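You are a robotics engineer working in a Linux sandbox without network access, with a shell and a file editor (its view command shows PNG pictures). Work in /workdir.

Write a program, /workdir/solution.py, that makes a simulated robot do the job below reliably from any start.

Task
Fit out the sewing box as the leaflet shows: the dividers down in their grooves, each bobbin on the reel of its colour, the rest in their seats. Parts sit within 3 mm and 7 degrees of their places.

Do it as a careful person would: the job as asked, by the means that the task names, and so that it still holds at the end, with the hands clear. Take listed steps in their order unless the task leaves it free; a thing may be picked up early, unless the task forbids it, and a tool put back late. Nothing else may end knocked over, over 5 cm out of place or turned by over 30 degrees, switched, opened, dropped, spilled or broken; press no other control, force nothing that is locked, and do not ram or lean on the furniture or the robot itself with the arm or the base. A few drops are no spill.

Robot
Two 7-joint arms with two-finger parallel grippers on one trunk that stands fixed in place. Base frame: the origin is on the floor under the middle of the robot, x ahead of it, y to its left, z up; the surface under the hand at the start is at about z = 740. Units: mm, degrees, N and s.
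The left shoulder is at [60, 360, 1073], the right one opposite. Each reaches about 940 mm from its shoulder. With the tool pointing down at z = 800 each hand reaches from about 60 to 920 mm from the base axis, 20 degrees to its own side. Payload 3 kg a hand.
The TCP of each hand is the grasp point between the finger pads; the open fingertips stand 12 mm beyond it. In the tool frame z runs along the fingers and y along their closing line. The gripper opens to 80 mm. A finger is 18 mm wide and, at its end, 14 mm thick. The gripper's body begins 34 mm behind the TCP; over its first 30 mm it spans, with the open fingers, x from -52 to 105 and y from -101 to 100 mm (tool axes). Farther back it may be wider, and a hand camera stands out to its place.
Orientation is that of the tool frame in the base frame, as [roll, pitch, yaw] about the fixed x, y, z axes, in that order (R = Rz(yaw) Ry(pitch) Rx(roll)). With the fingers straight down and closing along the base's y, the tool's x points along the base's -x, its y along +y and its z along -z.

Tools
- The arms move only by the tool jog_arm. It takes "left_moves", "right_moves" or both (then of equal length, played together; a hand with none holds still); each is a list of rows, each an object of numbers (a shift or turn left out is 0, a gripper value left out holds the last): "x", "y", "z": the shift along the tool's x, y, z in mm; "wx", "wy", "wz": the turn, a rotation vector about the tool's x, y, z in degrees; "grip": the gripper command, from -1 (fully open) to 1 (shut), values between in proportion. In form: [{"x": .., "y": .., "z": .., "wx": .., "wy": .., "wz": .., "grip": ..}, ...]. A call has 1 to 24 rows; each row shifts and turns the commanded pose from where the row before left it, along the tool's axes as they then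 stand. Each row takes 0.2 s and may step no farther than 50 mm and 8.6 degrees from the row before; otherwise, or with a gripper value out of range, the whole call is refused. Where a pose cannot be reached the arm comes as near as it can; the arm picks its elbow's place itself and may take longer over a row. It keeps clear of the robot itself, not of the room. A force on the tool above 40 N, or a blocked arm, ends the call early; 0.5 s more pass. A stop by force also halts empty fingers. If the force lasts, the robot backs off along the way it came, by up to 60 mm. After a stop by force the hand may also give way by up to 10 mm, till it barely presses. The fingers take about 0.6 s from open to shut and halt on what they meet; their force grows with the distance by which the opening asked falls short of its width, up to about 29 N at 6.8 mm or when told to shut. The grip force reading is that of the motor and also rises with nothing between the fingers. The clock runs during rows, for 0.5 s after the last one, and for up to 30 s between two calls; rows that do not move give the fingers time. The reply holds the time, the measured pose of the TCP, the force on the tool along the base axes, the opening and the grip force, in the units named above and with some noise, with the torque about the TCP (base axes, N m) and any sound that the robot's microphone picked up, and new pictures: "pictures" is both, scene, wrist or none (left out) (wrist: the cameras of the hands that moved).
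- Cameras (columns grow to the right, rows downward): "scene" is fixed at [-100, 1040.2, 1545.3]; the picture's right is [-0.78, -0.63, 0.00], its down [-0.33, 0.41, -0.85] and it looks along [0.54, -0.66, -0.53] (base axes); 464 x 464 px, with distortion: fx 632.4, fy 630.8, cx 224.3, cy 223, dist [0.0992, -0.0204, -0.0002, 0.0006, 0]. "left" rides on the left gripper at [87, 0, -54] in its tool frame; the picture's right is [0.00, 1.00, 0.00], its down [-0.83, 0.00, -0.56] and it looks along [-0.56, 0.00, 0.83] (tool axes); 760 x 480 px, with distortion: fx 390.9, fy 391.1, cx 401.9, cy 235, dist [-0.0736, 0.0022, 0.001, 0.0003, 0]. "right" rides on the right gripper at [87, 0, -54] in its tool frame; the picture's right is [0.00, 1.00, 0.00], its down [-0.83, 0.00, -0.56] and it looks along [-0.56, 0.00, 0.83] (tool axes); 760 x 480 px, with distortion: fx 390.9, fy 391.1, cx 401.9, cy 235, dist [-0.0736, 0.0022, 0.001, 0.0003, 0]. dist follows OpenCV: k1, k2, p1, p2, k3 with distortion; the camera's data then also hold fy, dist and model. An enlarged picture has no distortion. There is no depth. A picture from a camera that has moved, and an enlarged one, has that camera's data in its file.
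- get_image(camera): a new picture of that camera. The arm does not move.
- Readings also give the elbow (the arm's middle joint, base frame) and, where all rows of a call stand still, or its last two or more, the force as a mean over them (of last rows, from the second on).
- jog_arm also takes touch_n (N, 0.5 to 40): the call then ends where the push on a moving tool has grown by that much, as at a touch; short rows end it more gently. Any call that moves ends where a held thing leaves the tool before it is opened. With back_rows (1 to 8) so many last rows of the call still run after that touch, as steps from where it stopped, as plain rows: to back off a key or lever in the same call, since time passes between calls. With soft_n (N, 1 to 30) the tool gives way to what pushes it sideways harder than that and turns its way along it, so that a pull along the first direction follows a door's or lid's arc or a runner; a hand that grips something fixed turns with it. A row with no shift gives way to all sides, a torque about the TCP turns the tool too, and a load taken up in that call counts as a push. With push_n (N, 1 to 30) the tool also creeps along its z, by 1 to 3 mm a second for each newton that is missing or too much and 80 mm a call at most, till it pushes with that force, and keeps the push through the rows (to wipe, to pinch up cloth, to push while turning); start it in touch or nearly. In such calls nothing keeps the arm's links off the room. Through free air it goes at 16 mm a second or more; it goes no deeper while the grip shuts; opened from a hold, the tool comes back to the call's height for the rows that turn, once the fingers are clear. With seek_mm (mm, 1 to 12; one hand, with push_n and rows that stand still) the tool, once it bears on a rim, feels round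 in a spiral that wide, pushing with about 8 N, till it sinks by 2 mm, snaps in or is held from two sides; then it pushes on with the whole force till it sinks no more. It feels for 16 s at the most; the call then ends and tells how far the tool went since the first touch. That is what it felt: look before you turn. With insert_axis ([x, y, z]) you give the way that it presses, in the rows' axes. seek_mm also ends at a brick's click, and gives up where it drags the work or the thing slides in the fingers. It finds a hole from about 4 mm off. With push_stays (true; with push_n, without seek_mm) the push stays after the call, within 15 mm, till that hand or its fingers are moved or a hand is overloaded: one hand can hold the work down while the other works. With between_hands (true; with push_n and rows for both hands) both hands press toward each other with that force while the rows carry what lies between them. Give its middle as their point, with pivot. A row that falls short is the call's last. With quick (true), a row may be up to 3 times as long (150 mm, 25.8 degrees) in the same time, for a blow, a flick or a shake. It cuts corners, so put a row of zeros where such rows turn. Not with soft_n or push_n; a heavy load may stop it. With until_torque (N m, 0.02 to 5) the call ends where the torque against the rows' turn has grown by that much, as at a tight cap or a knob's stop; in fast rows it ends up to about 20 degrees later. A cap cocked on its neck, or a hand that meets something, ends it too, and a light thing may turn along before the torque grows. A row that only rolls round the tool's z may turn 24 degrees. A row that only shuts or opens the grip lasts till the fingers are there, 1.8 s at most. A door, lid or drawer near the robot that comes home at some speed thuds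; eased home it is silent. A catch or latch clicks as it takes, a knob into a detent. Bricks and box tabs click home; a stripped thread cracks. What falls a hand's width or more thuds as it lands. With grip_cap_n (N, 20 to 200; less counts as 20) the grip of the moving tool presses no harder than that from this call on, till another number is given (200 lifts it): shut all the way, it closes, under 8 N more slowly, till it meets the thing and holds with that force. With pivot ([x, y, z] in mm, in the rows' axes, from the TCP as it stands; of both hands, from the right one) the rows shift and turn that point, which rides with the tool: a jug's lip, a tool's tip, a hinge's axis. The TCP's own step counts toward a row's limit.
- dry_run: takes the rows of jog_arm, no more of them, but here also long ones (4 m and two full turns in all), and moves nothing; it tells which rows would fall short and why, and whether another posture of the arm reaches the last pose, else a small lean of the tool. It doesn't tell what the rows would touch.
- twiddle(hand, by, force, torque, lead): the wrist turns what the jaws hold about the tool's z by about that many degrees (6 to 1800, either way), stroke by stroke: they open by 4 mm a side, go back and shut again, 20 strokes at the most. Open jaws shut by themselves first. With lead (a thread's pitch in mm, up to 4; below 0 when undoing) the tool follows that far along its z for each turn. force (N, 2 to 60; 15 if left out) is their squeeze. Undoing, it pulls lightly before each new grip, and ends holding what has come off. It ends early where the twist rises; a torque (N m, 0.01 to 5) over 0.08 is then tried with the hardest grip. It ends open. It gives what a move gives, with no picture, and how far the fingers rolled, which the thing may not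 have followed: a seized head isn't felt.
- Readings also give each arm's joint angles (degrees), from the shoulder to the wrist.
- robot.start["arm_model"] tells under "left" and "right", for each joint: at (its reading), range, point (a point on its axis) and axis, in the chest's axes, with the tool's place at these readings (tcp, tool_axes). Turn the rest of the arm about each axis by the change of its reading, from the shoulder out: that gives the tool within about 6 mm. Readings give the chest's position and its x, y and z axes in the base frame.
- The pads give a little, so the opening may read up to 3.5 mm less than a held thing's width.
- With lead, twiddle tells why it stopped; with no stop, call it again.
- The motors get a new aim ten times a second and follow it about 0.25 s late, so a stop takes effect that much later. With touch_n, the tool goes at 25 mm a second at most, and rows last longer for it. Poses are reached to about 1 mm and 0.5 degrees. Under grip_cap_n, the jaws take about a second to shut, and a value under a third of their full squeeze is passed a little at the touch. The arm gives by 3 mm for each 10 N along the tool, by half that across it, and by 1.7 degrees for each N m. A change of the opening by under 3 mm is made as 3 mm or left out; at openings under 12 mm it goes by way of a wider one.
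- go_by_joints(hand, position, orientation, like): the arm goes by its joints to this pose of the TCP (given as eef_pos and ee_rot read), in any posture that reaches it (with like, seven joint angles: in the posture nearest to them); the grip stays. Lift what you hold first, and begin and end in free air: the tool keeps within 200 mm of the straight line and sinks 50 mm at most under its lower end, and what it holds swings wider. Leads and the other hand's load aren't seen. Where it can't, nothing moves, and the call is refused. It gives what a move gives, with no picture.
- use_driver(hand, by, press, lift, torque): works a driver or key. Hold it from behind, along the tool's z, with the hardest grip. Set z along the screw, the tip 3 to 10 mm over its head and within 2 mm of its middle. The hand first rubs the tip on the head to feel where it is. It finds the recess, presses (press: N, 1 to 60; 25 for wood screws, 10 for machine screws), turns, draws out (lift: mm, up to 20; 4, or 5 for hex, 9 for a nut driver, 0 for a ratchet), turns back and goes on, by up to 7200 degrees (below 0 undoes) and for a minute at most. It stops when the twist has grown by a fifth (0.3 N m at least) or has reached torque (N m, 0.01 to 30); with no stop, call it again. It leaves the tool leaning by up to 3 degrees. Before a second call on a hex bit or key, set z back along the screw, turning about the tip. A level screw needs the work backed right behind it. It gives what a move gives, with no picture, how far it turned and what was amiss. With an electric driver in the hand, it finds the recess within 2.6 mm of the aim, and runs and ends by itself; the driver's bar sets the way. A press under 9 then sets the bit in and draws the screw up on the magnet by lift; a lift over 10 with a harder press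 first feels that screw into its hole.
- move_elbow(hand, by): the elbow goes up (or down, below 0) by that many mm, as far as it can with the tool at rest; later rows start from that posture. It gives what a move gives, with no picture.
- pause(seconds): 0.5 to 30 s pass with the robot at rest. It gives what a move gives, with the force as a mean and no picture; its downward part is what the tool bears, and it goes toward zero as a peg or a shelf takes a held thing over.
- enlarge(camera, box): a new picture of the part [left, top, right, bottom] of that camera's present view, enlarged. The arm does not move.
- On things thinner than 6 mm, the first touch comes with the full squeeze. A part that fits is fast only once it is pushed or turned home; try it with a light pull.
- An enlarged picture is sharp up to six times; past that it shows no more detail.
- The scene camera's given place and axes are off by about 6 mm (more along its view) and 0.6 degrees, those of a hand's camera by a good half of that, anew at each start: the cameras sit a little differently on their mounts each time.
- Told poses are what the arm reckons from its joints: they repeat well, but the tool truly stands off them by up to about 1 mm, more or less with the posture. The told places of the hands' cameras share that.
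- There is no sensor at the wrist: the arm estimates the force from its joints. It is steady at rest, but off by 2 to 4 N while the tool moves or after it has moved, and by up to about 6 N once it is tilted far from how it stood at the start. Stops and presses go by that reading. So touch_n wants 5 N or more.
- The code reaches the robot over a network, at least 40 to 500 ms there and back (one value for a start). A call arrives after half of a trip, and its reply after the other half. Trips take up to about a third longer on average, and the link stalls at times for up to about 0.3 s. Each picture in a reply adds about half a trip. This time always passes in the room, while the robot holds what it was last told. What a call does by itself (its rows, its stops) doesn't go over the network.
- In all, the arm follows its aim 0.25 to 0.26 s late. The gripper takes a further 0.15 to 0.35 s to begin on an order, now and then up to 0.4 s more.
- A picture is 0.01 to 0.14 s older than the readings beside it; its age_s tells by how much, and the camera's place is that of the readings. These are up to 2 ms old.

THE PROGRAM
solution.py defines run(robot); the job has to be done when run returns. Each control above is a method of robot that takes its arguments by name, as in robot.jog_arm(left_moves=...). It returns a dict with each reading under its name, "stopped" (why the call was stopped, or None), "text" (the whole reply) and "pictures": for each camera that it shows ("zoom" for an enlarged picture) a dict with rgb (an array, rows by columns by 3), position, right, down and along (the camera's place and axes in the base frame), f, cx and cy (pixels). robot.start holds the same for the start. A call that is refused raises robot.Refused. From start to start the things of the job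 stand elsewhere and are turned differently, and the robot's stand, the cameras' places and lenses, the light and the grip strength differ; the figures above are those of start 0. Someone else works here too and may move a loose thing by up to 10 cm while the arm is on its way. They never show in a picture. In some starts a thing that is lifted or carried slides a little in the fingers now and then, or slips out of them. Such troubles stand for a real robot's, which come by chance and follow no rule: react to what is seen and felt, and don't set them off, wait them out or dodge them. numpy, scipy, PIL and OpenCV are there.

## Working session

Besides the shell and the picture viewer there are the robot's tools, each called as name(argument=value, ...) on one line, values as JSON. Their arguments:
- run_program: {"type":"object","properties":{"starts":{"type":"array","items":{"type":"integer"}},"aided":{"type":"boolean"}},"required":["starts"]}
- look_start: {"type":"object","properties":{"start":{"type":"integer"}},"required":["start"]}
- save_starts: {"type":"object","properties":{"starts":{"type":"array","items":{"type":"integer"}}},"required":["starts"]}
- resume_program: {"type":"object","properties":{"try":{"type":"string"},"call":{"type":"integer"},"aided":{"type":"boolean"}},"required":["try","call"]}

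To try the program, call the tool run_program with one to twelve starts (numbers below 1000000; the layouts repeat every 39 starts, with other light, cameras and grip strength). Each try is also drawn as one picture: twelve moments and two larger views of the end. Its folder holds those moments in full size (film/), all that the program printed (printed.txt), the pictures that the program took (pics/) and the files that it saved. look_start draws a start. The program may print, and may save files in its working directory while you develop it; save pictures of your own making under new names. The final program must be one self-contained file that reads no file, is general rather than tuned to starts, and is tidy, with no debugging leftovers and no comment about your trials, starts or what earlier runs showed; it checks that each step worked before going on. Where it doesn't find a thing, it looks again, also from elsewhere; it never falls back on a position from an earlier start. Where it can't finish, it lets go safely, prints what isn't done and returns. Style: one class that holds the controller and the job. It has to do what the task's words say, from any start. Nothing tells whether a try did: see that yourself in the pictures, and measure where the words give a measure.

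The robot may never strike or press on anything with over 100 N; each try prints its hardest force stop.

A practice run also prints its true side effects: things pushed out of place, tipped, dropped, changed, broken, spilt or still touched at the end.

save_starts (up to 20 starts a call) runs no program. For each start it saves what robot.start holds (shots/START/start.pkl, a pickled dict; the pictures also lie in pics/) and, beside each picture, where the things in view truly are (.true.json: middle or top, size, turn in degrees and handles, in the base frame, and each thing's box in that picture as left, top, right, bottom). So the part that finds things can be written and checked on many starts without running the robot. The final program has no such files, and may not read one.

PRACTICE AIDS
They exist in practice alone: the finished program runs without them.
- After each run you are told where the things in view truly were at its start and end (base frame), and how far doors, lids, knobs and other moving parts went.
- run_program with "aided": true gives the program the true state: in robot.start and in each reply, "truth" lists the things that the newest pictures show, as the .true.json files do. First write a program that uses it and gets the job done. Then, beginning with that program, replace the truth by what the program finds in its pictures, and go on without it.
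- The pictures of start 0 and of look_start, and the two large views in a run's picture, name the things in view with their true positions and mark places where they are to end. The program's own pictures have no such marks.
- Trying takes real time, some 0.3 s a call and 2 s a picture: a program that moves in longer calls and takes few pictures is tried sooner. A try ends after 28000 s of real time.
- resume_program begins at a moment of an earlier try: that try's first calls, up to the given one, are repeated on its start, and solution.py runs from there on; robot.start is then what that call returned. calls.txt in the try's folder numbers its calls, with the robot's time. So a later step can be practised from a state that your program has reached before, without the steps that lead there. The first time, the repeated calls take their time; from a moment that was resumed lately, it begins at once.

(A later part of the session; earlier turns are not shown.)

```bash
cd /workdir; cat src/b_see.py
```

```text
    # ---------------------------------------------------------------- pictures

    @staticmethod
    def make_palette():
        """The nearest colour's label for each point of a grid over the log colour ratios."""
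        grid = np.moveaxis(np.mgrid[-128:128, -128:128], 0, -1) / 64
        gaps = []
        for start, end in np.array(list(COLOURS.values())):
            share = np.clip((grid - start) @ (end - start) / np.sum((end - start) ** 2), 0, 1)
            gaps.append(np.linalg.norm(grid - start - share[..., None] * (end - start), axis=-1))
        return np.argmin(gaps, axis=0).astype(np.uint8)

    @staticmethod
    def camera_frame(picture):
        left, _, right = np.linalg.svd(np.array([picture[k] for k in ("right", "down", "along")]).T)
        out = np.eye(4)
        out[:3, :3], out[:3, 3] = left @ right, picture["position"]
        return out

    def make_view(self, hand, picture):
        """A hand camera's picture with the tool's frame and a colour label for each pixel."""
        tool = self.camera_frame(picture) @ np.linalg.inv(self.told_mount[hand])
        tool[:3, 3] = self.read[hand + "_eef_pos"]
        rgb = picture["rgb"].astype(np.float32)
        view = SimpleNamespace(hand=hand, tool=tool, opening=self.read[hand + "_width"],
                               image=cv2.GaussianBlur(rgb, (0, 0), 0.6),
                               focal=np.array([picture["f"], picture.get("fy", picture["f"])]),
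                               centre=np.array([picture["cx"], picture["cy"]]),
                               dist=np.array(picture.get("dist", np.zeros(5)), float))
        logs = np.log(cv2.GaussianBlur(rgb, (0, 0), 1.0) + 4)
        ratios = logs[..., ::2] - logs[..., 1:2]
        spots = np.array(list(product(range(300, 850, 10), range(-380, 550, 10), [TABLE])))
        pixels = self.project(view, spots[self.visible(view, spots)])
        seen = self.sample(ratios, pixels)
        known = self.table_colour[hand] if hand in self.table_colour else np.median(seen, axis=0)
        bare = np.linalg.norm(seen - known, axis=1) < 0.09
        self.table_colour[hand] = np.median(seen[bare], axis=0) if bare.sum() > 300 else known
        tint = ratios - self.table_colour[hand]
        cell = np.clip(np.rint(tint * 64) + 128, 0, 255).astype(int)
        view.labels = self.palette[cell[..., 0], cell[..., 1]]
        if bare.any():
            shaded = logs[..., 1] < np.median(self.sample(logs[..., 1], pixels[bare]))
            faint = (view.labels == LABEL["blue"]) & (np.linalg.norm(tint, axis=-1) < 0.15)
            view.labels[shaded & faint] = LABEL["table"]
        return view

    def camera(self, view):
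        return view.tool @ self.mount[view.hand]

    def project(self, view, points):
        camera = self.camera(view)
        local = (points - camera[:3, 3]) @ camera[:3, :3]
        x, y = np.moveaxis(local[..., :2] / np.maximum(local[..., 2:], 1), -1, 0)
        k1, k2, p1, p2, k3 = view.dist
        r2 = np.minimum(x * x + y * y, 3)
        gain = 1 + r2 * (k1 + r2 * (k2 + r2 * k3))
        bent = (x * gain + 2 * p1 * x * y + p2 * (r2 + 2 * x * x),
                y * gain + 2 * p2 * x * y + p1 * (r2 + 2 * y * y))
        return np.stack(bent, -1) * view.focal + view.centre

    def on_level(self, view, pixel, z):
        """Where the pixel's ray meets the height z."""
        flat = cv2.undistortPoints(((pixel - view.centre) / view.focal).reshape(1, 1, 2), np.eye(3), view.dist)
        camera = self.camera(view)
        ray = camera[:3, :3] @ np.r_[flat.ravel(), 1]
        return camera[:3, 3] + ray * (z - camera[2, 3]) / min(ray[2], -1e-3)

    def visible(self, view, points):
        """Which points lie in the picture and not behind a finger."""
        pixels = self.project(view, points)
        inside = np.all((pixels > 4) & (pixels < np.array(view.image.shape[1::-1]) - 5), axis=-1)
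        eye = self.mount[view.hand][:3, 3]
        ray = (points - view.tool[:3, 3]) @ view.tool[:3, :3] - eye
        ahead = np.maximum(-ray[..., 0], 1e-6)
        low = eye[2] + ray[..., 2] * (eye[0] - 9) / ahead < 15
        aside = np.abs(eye[1] + ray[..., 1] * np.minimum(1, (eye[0] + 9) / ahead)) > view.opening / 2 - 0.5
        return inside & ~(low & aside)

    @staticmethod
    def sample(image, pixels):
        index = np.clip(np.rint(pixels).astype(int), 0, np.array(image.shape[1::-1]) - 1)
        return image[index[..., 1], index[..., 0]]

    def labels_at(self, view, points):
        return self.sample(view.labels, self.project(view, points))

    def top_view(self, views, z, colours, fewest=1):
        """A map of the level z: in what share of the views each cell shows one of the colours."""
        cells = self.map_cells(z)
        hits, looks = np.zeros((2, *cells.shape[:2]), np.float32)
        for view in views:
            seen = self.visible(view, cells)
            hits += seen & np.isin(self.labels_at(view, cells), [LABEL[colour] for colour in colours])
            looks += seen
        return hits / np.maximum(looks, fewest)

    @staticmethod
    def map_cells(z):
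        x, y = np.meshgrid(*map(np.arange, MAP_LOW, MAP_HIGH, (MAP_STEP,) * 2), indexing="ij")
        return np.stack([x, y, np.full_like(x, z)], -1)

    def footprint(self, frame, half):
        """The map's cells within a rectangle of these half sizes about the frame."""
        return np.all(np.abs(self.carry(np.linalg.inv(frame), self.map_cells(TABLE))[..., :2]) < half, axis=-1)

    def best_match(self, layers, z):
        """The level frame whose patches score best. A layer is (map, patches); a patch is
        a weight and the half sizes of two rectangles about the origin, between which it lies."""
        span = np.arange(-66, 67) * MAP_STEP
        best = (-np.inf, None)
        for yaw in np.arange(0, 180, 1.5):
            own = np.abs(np.stack(np.meshgrid(span, span, indexing="ij"), -1) @ self.frame(0, (yaw, 0, 0))[:2, :2])
            score = 0
            for image, patches in layers:
                kernel = 0
                for weight, outer, inner in patches:
                    patch = np.all(own < outer, -1) & ~np.all(own < inner, -1)
                    kernel = kernel + weight * patch / patch.sum()
                score = score + cv2.filter2D(image, -1, kernel, borderType=cv2.BORDER_CONSTANT)
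            cell = np.unravel_index(np.argmax(score), score.shape)
            if score[cell] > best[0]:
                best = (score[cell], self.frame(np.r_[MAP_LOW + np.array(cell) * MAP_STEP, z], (yaw, 0, 0)))
        return best

    # ---------------------------------------------------------------- fitting edges

    @staticmethod
    def line(start, end, contrast, spacing=7):
        """Edge points as rows of place, direction and the change of colour across the edge."""
        start, end = np.array(start, float), np.array(end, float)
        length = np.linalg.norm(end - start)
        share = np.linspace(0, 1, max(int(length / spacing), 5) + 2)[1:-1, None]
        rest = np.tile(np.r_[(end - start) / length, contrast], (len(share), 1))
        return np.c_[start + share * (end - start), rest]

    def edge_normals(self, view, points, directions):
        """The pixels of edge points, with the picture's directions along and across the edge."""
        pixels = self.project(view, points)
        along = self.project(view, points + 0.05 * directions) - pixels
        along /= np.linalg.norm(along, axis=1, keepdims=True) + 1e-12
        return pixels, along, np.c_[-along[:, 1], along[:, 0]]

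    def match_edges(self, view, frame, edges, reach):
        """Look for each edge within so many pixels; an edge without a given change of colour
        takes the one between both ends of its search. Returns points, pixels, normals, hits."""
        edges = edges[self.visible(view, self.carry(frame, edges[:, :3]))]
        if not len(edges):
            return edges[:, :3], edges[:, :2], edges[:, :2], np.zeros(0, bool)
        pixels, along, normals = self.edge_normals(view, self.carry(frame, edges[:, :3]),
                                                   edges[:, 3:6] @ frame[:3, :3].T)
        offsets = np.arange(-reach - 1, reach + 1.1, 0.5)
        colours = 0
        for aside in (-1.5, 0, 1.5):
            spots = (pixels + aside * along)[:, None] + normals[:, None] * offsets[:, None]
            colours += cv2.remap(view.image, spots.astype(np.float32), None, cv2.INTER_LINEAR,
                                 borderMode=cv2.BORDER_REPLICATE) / 3
        change = colours[:, -1] - colours[:, 0]
        change -= 0.6 * change.mean(axis=1, keepdims=True)
        change /= np.linalg.norm(change, axis=1, keepdims=True) + 1e-6
        contrast = np.where(edges[:, 6:].any(axis=1, keepdims=True), edges[:, 6:], change)
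        slope = np.einsum("ijk,ik->ij", colours[:, 2:] - colours[:, :-2], contrast)
        peak = np.argmax(slope[:, 1:-1], axis=1) + 1
        before, top, after = (slope[np.arange(len(peak)), peak + k] for k in (-1, 0, 1))
        shift = offsets[peak + 1] + 0.25 * (before - after) / np.minimum(before - 2 * top + after, -1e-6)
        hits = (top >= np.maximum(before, after)) & (top > 2)
        return edges[:, :3], pixels + normals * np.where(hits, shift, 0)[:, None], normals, hits

    def align(self, views, edges_of, frame, spread, reaches, axes=np.eye(3), calibrate=False):
        """Move the frame, by about the spread along and about the axes, until its edges lie on
        those in the views. With calibrate, the camera's mount moves too and the finger pads
        count as edges. Returns the frame and the share of its edges that were met."""
        hand = views[0].hand
        mount = self.mount[hand]
        spread = np.r_[spread, calibrate * np.array([6, 6, 6, 1, 1, 1])].astype(float)
        free = np.flatnonzero(spread)
        step = np.zeros(12)

        def apply(step):
            self.mount[hand] = self.nudged(mount, step[6:])
            return self.nudged(frame, step[:6], axes)

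        def misses(step):
            moved, out = apply(step), []
            for view, pads, points, pixels, normals, _ in matches:
                expected = self.project(view, self.carry(view.tool if pads else moved, points))
                out.append(np.sum((expected - pixels) * normals, axis=1))
            return np.concatenate(out)

        for reach in reaches:
            moved = apply(step)
            matches = []
            for view in views:
                eye = self.carry(np.linalg.inv(moved), self.camera(view)[:3, 3])
                matches.append((view, False, *self.match_edges(view, moved, edges_of(view, moved, eye), reach)))
                if calibrate:
                    wide = SimpleNamespace(**{**vars(view), "opening": np.inf})
                    matches.append((view, True, *self.match_edges(wide, view.tool, self.pad_edges(view), reach)))
            hits = np.concatenate([match[-1] for match in matches])
            for _ in range(3):
                miss = misses(step)
                slopes = np.stack([misses(step + 1e-3 * np.eye(12)[k]) - miss for k in free], 1) * 1e3
                weighted = slopes.T * hits / (1 + (4 * miss / reach) ** 2) / max(1, reach / 3)
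                step[free] -= np.linalg.solve(weighted @ slopes + np.diag(spread[free] ** -2),
                                              weighted @ miss + step[free] / spread[free] ** 2)
        met = hits & (np.abs(misses(step)) < 1)
        return apply(step), met.sum() / max(len(met), 20)

    def pad_edges(self, view):
        """The outlines of both finger pads, in the tool frame."""
        lines = []
        for side, ends in product((1, -1), PAD_EDGES):
            ends = (np.array(ends) + [0, view.opening / 2, 0]) * [1, side, 1]
            lines.append(self.line(*ends[::-side], (0.33, 0.33, 0.33)))
        return np.vstack(lines)

    def find_pads(self, views):
        """Shift the camera's mount to where the outlines of the dark finger pads show best."""
        shifts = np.array(list(product(range(-15, 16), repeat=3)))
        score = 0
        for view in views:
            edges, logs = self.pad_edges(view), np.log(view.image.mean(axis=2) + 4)
            _, _, normals = self.edge_normals(view, self.carry(view.tool, edges[:, :3]),
                                              edges[:, 3:6] @ view.tool[:3, :3].T)
            pixels = self.project(view, self.carry(view.tool, edges[:, :3] - shifts[:, None]))
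            rise = self.sample(logs, pixels + 3 * normals) - self.sample(logs, pixels - 3 * normals)
            score += np.minimum(rise, 0.6).sum(axis=1)
        hand = views[0].hand
        self.mount[hand] = self.nudged(self.mount[hand], np.r_[shifts[np.argmax(score)], 0, 0, 0])

    def box_edges(self, view, frame, eye):
        """The box's outline, the edge of its floor and what shows of its pins and holders, as seen
        from the eye. A wall that is seen at a glancing angle mirrors the table."""
        lines = []
        for axis, sign in product((0, 1), (1, -1)):
            out = sign * np.eye(3)[axis]
            along = np.cross(UP, out) * BOX_OUTER[1 - axis]
            outer, inner, eye_out = BOX_OUTER[axis], BOX_INNER[axis], eye @ out

            def rounded(centre, z, side):
                ray = np.array([centre - eye_out, z - eye[2]])
                ray *= side * BOX_ROUNDING / np.linalg.norm(ray)
                return out * (centre - ray[1]) + UP * (z + ray[0])

            rim = BOX_TOP - BOX_ROUNDING
            wall_shows, floor_shows = eye_out > outer + 0.15 * eye[2], eye_out < inner
            middle = rounded(outer - BOX_ROUNDING, BOX_UNDERSIDE + BOX_ROUNDING if wall_shows else rim, 1)
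            lines.append(self.line(middle - along, middle + along, (-1, 0, 0.7)))
            middle = out * inner + UP * BOX_FLOOR if floor_shows else rounded(inner + BOX_ROUNDING, rim, -1)
            contrast = np.multiply((0.4, -1, 0), floor_shows)
            lines.append(self.line(middle - 0.87 * along, middle + 0.87 * along, contrast))
        done = {part.name for part in self.parts if part.done}
        for colour, x in PIN_X.items():
            side = np.cross(UP, eye - (x, PIN_Y, 0))
            if np.linalg.norm(side) > 40 and colour + " bobbin" not in done:
                side *= PIN_RADIUS / np.linalg.norm(side)
                low, high = np.array([(x, PIN_Y, 53 if colour + " reel" in done else 16), (x, PIN_Y, 63)])
                contrast = np.multiply((-0.8, 0, 1), colour + " reel" not in done)
                lines.append(self.line(low + side, high + side, contrast))
                lines.append(self.line(high - side, low - side, contrast))
        for name in HOLDERS.keys() - done:
            x, y, radius, top = HOLDERS[name]
            out = self.ring(0, 0, 1, 0, 10 + int(radius))
            heights = np.where(out @ (eye - (x, y, 0)) > radius, BOX_FLOOR, top)
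            points = (x, y, 0) + radius * out + heights[:, None] * UP
            lines.append(np.c_[points, np.cross(UP, out), np.tile((-0.8, 0, 1), (len(out), 1))])
< truncated lines 266-314 >
...t's edges for a view, as align needs it."""
        def edges_of(view, frame, eye):
            if not part.round:
                return self.divider_edges(part, eye)
            points = part.points[self.outline(part, view, frame)]
            return np.c_[points, np.roll(points, -1, 0) - np.roll(points, 1, 0), np.zeros_like(points)]
        return edges_of

    # ---------------------------------------------------------------- finding things

    @staticmethod
    def coloured(part, frame):
        """Which of the part's points show their colour: steel mirrors the table, except where
        it faces upward."""
        return (part.normals @ frame[2, :3] > 0.6 * np.linalg.norm(part.normals, axis=1)) | (not part.steel)

    def facing(self, part, view, frame):
        """How much of the view each of the part's points takes up with its colour."""
        eye = self.carry(np.linalg.inv(frame), self.camera(view)[:3, 3])
        return np.maximum(np.sum(part.normals * (eye - part.points), axis=1), 0) * self.coloured(part, frame)

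    def likeness(self, part, frame, views):
        """Near 1 where the views show the part's colours within its outline and not around it."""
        total = weight = 0
        points = self.carry(frame, part.points)
        for view in views:
            area = self.facing(part, view, frame)[::5]
            seen = area * self.visible(view, points[::5]) / (area.sum() + 1e-9)
            if seen.sum() < 0.3:
                continue
            right = self.labels_at(view, points[::5]) == part.labels[::5]
            rim = self.outline(part, view, frame)
            tangents = points[np.roll(rim, -1)] - points[np.roll(rim, 1)]
            pixels, _, normals = self.edge_normals(view, points[rim], tangents)
            band = pixels + normals * np.array([2.5, 5])[:, None, None]
            spilt = (self.sample(view.labels, band) == part.labels[rim]) & self.visible(view, points[rim])
            total += seen @ right - seen.sum() * spilt.mean()
            weight += seen.sum()
        return total / max(weight, 0.8)

    def climb(self, part, frame, views, steps, axes=np.eye(3)):
        """Shift and turn the frame by ever smaller steps as long as the likeness grows."""
        best = self.likeness(part, frame, views)
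        moves = [sign * row for row in np.diag(steps) if row.any() for sign in (1, -1)]
        for size in (1, 0.5, 0.25):
            for _ in range(8):
                trials = [self.nudged(frame, size * move, axes, part.middle) for move in moves]
                scores = [self.likeness(part, trial, views) for trial in trials]
                if max(scores) <= best:
                    break
                best, frame = max(scores), trials[np.argmax(scores)]
        return best, frame

    def guesses(self, part, view, stances):
        """Frames in the given stances that would put the part on a blob of its colour."""
        mask = cv2.morphologyEx((view.labels == part.colour).astype(np.uint8), cv2.MORPH_OPEN, np.ones((3, 3)))
        _, _, stats, centres = cv2.connectedComponentsWithStats(mask)
        own = part.labels == part.colour
        for centre, stance in product(centres[1:][stats[1:, cv2.CC_STAT_AREA] > 25], stances):
            frame = stance.copy()
            middle = self.carry(frame, part.points[own].mean(axis=0))
            for _ in range(2):
                frame[:2, 3] += (self.on_level(view, centre, middle[2]) - middle)[:2]
                area = self.facing(part, view, frame) * own + 1e-9
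                middle = self.carry(frame, area @ part.points / area.sum())
            if abs(frame[1, 3]) < 520 and self.sample(self.table.T, (frame[:2, 3] - MAP_LOW) / MAP_STEP):
                yield frame

    def best_guesses(self, part, scored, views, steps):
        """Improve the best few of the scored frames; returns them with their likeness, best first."""
        chosen = []
        for score, frame in sorted(scored, key=lambda item: -item[0]):
            if score > 0.15 and len(chosen) < 6 and all(np.abs(frame - other).max() > 0.9 and (
                    np.linalg.norm(frame - other) > 10 or frame[:3, 2] @ other[:3, 2] < 0.5) for other in chosen):
                chosen.append(frame)
        return sorted((self.climb(part, frame, views, steps) for frame in chosen), key=lambda item: -item[0])

    def refine(self, part, frame, views, steps):
        """Fit the frame by colours, then by edges. Returns how well both agree, up to 2, and the frame."""
        frame = self.climb(part, frame, views, steps)[1]
        frame, met = self.align(views, self.part_edges(part), frame, steps, (4, 3, 2))
        return met + self.likeness(part, frame, views), frame

    def cleared_for(self, part, views):
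        """The views with that blanked out which shares the part's colour: bigger parts, and the
        box's floor, which is much duller than steel."""
        views = [SimpleNamespace(**{**vars(view), "labels": view.labels.copy()}) for view in views]
        for view in views:
            for other in self.parts:
                if other.frame is not None and other.middle[2] > part.middle[2] and part.colour in other.labels:
                    view.labels[self.covered(view, self.carry(other.frame, other.hull))] = LABEL["table"]
            corners = self.carry(self.box, list(product((140, -140), (85, -85), (0, BOX_TOP))))
            floor = self.covered(view, corners) & (view.labels == LABEL["pale"])
            if part.steel and floor.any():
                dull = view.image[..., 1] < 1.2 * np.percentile(view.image[floor, 1], 80)
                view.labels[floor & dull] = LABEL["table"]
        return views

    def covered(self, view, points):
        """The pixels that the convex hull of the points covers, with a margin."""
        mask = np.zeros_like(view.labels)
        pixels = np.rint(np.clip(self.project(view, points), -999, 1999)).astype(np.int32)
        cv2.fillConvexPoly(mask, cv2.convexHull(pixels), 1)
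        return cv2.dilate(mask, np.ones((5, 5))) > 0

    def find_round(self, part, views):
        """The agreement and frame of a round part that stands on the table."""
        scored = [(self.likeness(part, frame, [view]), frame) for view in views
                  for frame in self.guesses(part, view, [self.frame((0, 0, TABLE))])]
        fits = [self.refine(part, frame, views, (2, 2, 0, 0, 0, 0))
                for _, frame in self.best_guesses(part, scored, views, (4, 4, 0, 0, 0, 0))[:2]]
        return max(fits, key=lambda item: item[0], default=(0, None))

    def find_fallen_round(self, part, views):
        """The agreement and frame of a round part that may lie anyhow and on anything. It more
        likely rests on an end or on its side than leans."""
        stances = []
        on_side = [(yaw, 90, 0) for yaw in range(0, 360, 45)]
        for angles, level in product([(0, 0, 0), (0, 180, 0), *on_side], (0, 14, 30, 50)):
            stances.append(self.frame(0, angles))
            stances[-1][2, 3] = TABLE + level - self.carry(stances[-1], part.hull)[:, 2].min()
        scored = [(self.likeness(part, frame, views), frame) for view in views
                  for frame in self.guesses(part, view, stances)]
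        fits = []
        for _, frame in self.best_guesses(part, scored, views, (3, 3, 3, 12, 12, 12))[:3]:
            agreement, frame = self.refine(part, frame, views, (2, 2, 2, 8, 8, 8))
            fits.append((agreement - 0.12, frame))
            for pitch in (0, 90, 180)[:3 - part.either_way]:
                level = self.frame(self.carry(frame, part.middle), (self.heading(frame[:, 2]), pitch, 0))
                steps = (2, 2, 2, 0, 0, 12 * (pitch == 90))
                fits.append(self.refine(part, level @ self.frame(-part.middle), views, steps))
        fits = [fit for fit in fits if self.carry(fit[1], part.hull)[:, 2].min() > TABLE - 4]
        agreement, frame = max(fits, key=lambda item: item[0], default=(0, None))
        if frame is not None and part.either_way and self.tilt(frame) > 90:
            frame = self.turned(part, frame, (180, 0, 0))
        return agreement, frame

    def find_dividers(self, parts, views):
        """Find dividers that stand on edge by the streaks of their top edges. So thin a streak
        blends with the table and may look pale."""
        top = TABLE + RACK_SLOT + DIVIDER_HEIGHT
        streaks = (self.top_view(views, top - 3, ["wood"]) + 0.6 * self.top_view(views, top - 3, ["pale"])) ** 2
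        streaks *= self.inland() & ~self.footprint(self.box, np.add(BOX_OUTER, 10))
        for part in parts:
            half = part.length / 2
            patches = ((1, (half, 2), (0, 0)), (-0.6, (half, 16), (999, 7)),
                       (-0.4, (half + 25, 2), (half + 5, 999)))
            score, frame = self.best_match([(streaks, patches)], top - DIVIDER_HEIGHT)
            part.frame = frame if score > 0.45 else None
            streaks[self.footprint(frame, (half + 10, 10))] = 0

    def find_fallen_divider(self, part, views):
        """The likeness and frame of a divider that may lie anyhow. It is sought where all views
        agree on wood; its notches tell its top from its foot."""
        levels = TABLE + np.arange(2, 82, 5)
        solid = np.array([self.top_view(views, z, ["wood"], 2.5) for z in levels]) ** 3
        for other in self.parts:
            if not other.round and other is not part and other.frame is not None:
                taken = self.footprint(other.frame, (other.length / 2 + 6, 8))
                solid[levels < other.frame[2, 3] + DIVIDER_HEIGHT + 12] *= ~taken
        half = part.length / 2
        patches = ((0.7, (half, 2), (0, 0)), (0.3, (half, 12), (0, 0)), (-0.3, (half + 25, 4), (half + 5, 999)))
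        _, level = self.best_match([(solid.max(axis=0) * self.inland(), patches)], 0)
        line = np.linspace(-half, half, 40)[:, None] * [1, 0, 0]

        def filled(frame):
            points = self.carry(frame, line)
            cells = np.c_[(points[:, 2] - levels[0]) / 5, (points[:, :2] - MAP_LOW) / MAP_STEP]
            cells = np.rint(cells).astype(int)
            return np.sum(solid[tuple(np.clip(cells, 0, np.array(solid.shape) - 1).T)] * (cells[:, 0] >= 0))

        axis = max((level @ self.frame(UP * z, (0, pitch, 0)) for z, pitch in product(levels, range(-30, 31, 2))),
                   key=filled)
        starts = [axis @ self.frame(0, (0, 0, roll)) for roll in (0, 45, 90, 135)]
        starts.append(level @ self.frame(UP * levels[0], (0, 0, 90)))
        fits, edges_of = [], self.part_edges(part)
        for frame in starts:
            frame = frame @ self.frame(-part.middle)
            for reaches in ((12, 8, 5), (4, 3, 2)):
                frame = self.climb(part, frame, views, (6, 4, 4, 16, 2, 2), frame[:3, :3])[1]
                frame = self.align(views, edges_of, frame, (3, 2, 2, 4, 1, 1), reaches, frame[:3, :3])[0]
            fits.append((self.likeness(part, frame, views), frame))
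        score, frame = max(fits, key=lambda item: item[0])
        places, heights = ((GROOVE_X, -GROOVE_X), range(16, 25)) if part.long else ((0,), range(2, 11))
        notches = [(x, 0, z) for x, z in product(places, heights)]

        def blocked(frame):
            points = self.carry(frame, notches)
            return sum(np.sum(self.labels_at(view, points) == LABEL["wood"]) for view in views)

        flipped = self.turned(part, frame, (180, 0, 0))
        return score, min((frame, flipped), key=lambda frame: blocked(frame) - 3 * frame[2, 2])

    def find_box(self, views):
        """Find the box by its dark rim round a pale floor; its rings tell which way it faces."""
        rim = self.top_view(views, TABLE + BOX_TOP - 5, ["walnut"])
        floor = self.top_view(views, TABLE + BOX_FLOOR, ["pale"])
        layers = [(rim, [(1, (142, 87), (129, 74))]), (floor, [(1, (120, 65), (0, 0))])]
        score, frame = self.best_match(layers, TABLE)
        if score < 0.7:
            return None
        frame, _ = self.align(views, self.box_edges, frame, (20, 20, 0, 0, 0, 5), (10, 6, 4))
        rings = np.vstack([self.ring(x, y, radius - 1.5 + more, top - 1) for x, y, radius, top in HOLDERS.values()
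                           if radius > 20 for more in (-3, 0, 3)])

        def brass(frame):
            points = self.carry(frame, rings)
            seen = np.concatenate([self.labels_at(view, points)[self.visible(view, points)] for view in views])
            return np.sum(np.isin(seen, (LABEL["wood"], LABEL["yellow"])))

        return max((frame, frame @ self.frame(0, (180, 0, 0))), key=brass)

    def map_table(self, views):
        """Note where the table is, and how much bare room it has at each spot."""
        bare = (self.top_view(views, TABLE, ["table"]) > 0.3) | self.footprint(self.box, np.add(BOX_OUTER, 15))
        bare = cv2.morphologyEx(bare.astype(np.uint8), cv2.MORPH_OPEN, np.ones((5, 5)))
        _, pieces, stats, _ = cv2.connectedComponentsWithStats(bare)
        bare = (pieces == 1 + np.argmax(stats[1:, cv2.CC_STAT_AREA])).astype(np.uint8)
        self.table = cv2.morphologyEx(np.pad(bare, 61), cv2.MORPH_CLOSE, np.ones((61, 61)))[61:-61, 61:-61] > 0
        self.room = MAP_STEP * cv2.distanceTransform(np.pad(bare, 1), cv2.DIST_L2, 5)[1:-1, 1:-1]
        self.map_surroundings()

    def inland(self):
        """The map of the table without its wooden edge."""
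        return cv2.erode(self.table.astype(np.uint8), np.ones((13, 13)), borderValue=0) > 0

    def map_surroundings(self):
        """Outline all that lies beside and behind the table as an obstacle that rises steeply.
        What stands at the back, such as the leaflet, has sheer sides and a wall behind it."""
        x = self.map_cells(TABLE)[..., 0]
        depth = MAP_STEP * cv2.distanceTransform((~self.table).astype(np.uint8), cv2.DIST_L2, 5)
        front = np.maximum.accumulate(x * self.table, axis=0)
        depth = np.maximum(depth, cv2.dilate((x - front) * (front > 650), np.ones((1, 5))))
        depth[x > front.max()] = np.inf
        depth[(front == 0) & self.table.any(axis=0)] = 0
        outlines = []
        for level in range(0, 300, 15):
            solid = (STEEPNESS * depth > level).astype(np.uint8)
            cells = np.vstack(cv2.findContours(solid, cv2.RETR_LIST, cv2.CHAIN_APPROX_NONE)[0])[::4, 0, ::-1]
            outlines.append(np.c_[MAP_LOW + MAP_STEP * cells, np.full(len(cells), TABLE + level)])
        self.clutter = np.vstack(outlines)

    def map_rack(self, views):
        """Note the dark wood round the dividers as a low obstacle."""
        near = [self.footprint(part.frame, (60, 22)) for part in self.parts
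                if not part.round and part.frame is not None]
        rack = (self.top_view(views, TABLE + RACK_TOP, ["walnut"]) > 0.4) & np.any(near, axis=0)
        self.clutter = np.vstack([self.clutter, self.map_cells(TABLE + RACK_TOP)[::2, ::2][rack[::2, ::2]]])
```

```bash
cd /workdir; sed -n 262,318p src/b_see.py
```

```text
            out = self.ring(0, 0, 1, 0, 10 + int(radius))
            heights = np.where(out @ (eye - (x, y, 0)) > radius, BOX_FLOOR, top)
            points = (x, y, 0) + radius * out + heights[:, None] * UP
            lines.append(np.c_[points, np.cross(UP, out), np.tile((-0.8, 0, 1), (len(out), 1))])
        return np.vstack(lines)

    def divider_edges(self, part, eye):
        """Those edges of the board that lie between a face in view and a hidden one."""
        half = np.array([part.length, DIVIDER_THICKNESS, DIVIDER_HEIGHT]) / 2
        middle = UP * half[2]
        lines = []
        for (a, b), (sign_a, sign_b) in product(((0, 1), (1, 2), (2, 0)), product((1, -1), repeat=2)):
            out_a, out_b = sign_a * np.eye(3)[a], sign_b * np.eye(3)[b]
            shows_a, shows_b = (eye - middle) @ out_a > half[a], (eye - middle) @ out_b > half[b]
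            if shows_a != shows_b:
                along = np.cross(out_a, out_b) * half * (1 if shows_a else -1)
                centre = middle + (out_a + out_b) * half
                lines.append(self.line(centre - along, centre + along, (0, 0, 0), 4))
        for x, side in product((GROOVE_X, -GROOVE_X) * part.long, (1, -1)):
            if abs(eye[0] - x) > 0.3 * eye[2] > 2 * abs(eye[1]):
                lip = np.array([x + side * NOTCH_WIDTH / 2, 0, DIVIDER_HEIGHT - 1.2])
                lines.append(self.line(lip - (0, 1.5 * side, 0), lip + (0, 1.5 * side, 0), (0.6, 0.6, 0.5)))
        return np.vstack(lines)

    def slide_to_marks(self, part, view, frame):
        """Shift a held divider's frame lengthwise to where its cross edges show best: both lips
        of the dark notch below the camera, or else the foot of its end against the box's floor."""
        side = np.sign((self.camera(view) - frame)[:3, 3] @ frame[:3, 0])
        if part.long:
            marks = [(GROOVE_X + lip * NOTCH_WIDTH / 2, DIVIDER_HEIGHT - 1.2, (-0.3 * lip, 0, lip))
                     for lip in (1, -1)]
        else:
            marks = [(part.length / 2, 0, (-1, 0, 1))]
        shifts = np.arange(-9, 9, 0.1)[:, None] * frame[:3, 0]
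        logs, score = np.log(view.image + 4), 0
        for (x, z, contrast), y, beyond in product(marks, (-1, 0, 1), (-0.7, -0.3, 0.3, 0.7)):
            pixels = self.project(view, self.carry(frame, (side * (x + beyond), y, z)) + shifts)
            colours = cv2.remap(logs, pixels[None].astype(np.float32), None, cv2.INTER_LINEAR)[0]
            score += np.sign(beyond) * colours @ contrast
        return self.nudged(frame, np.r_[shifts[np.argmax(score)], 0, 0, 0])

    def outline(self, part, view, frame):
        """Indices of the part's points on the outline of its colours in the view, in order round it."""
        shown = np.flatnonzero(self.coloured(part, frame))
        pixels = self.project(view, self.carry(frame, part.points[shown]))
        pixels -= pixels.mean(axis=0)
        pixels = pixels @ np.linalg.cholesky(np.linalg.inv(pixels.T @ pixels + np.eye(2)))
        sector = np.floor(np.arctan2(-pixels[:, 1], pixels[:, 0]) * 30 / np.pi)
        order = np.lexsort((np.sum(pixels ** 2, axis=1), sector))
        return shown[order[np.r_[np.diff(sector[order]) > 0, True]]]

    def part_edges(self, part):
        """A function that gives the part's edges for a view, as align needs it."""
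        def edges_of(view, frame, eye):
            if not part.round:
                return self.divider_edges(part, eye)
            points = part.points[self.outline(part, view, frame)]
```

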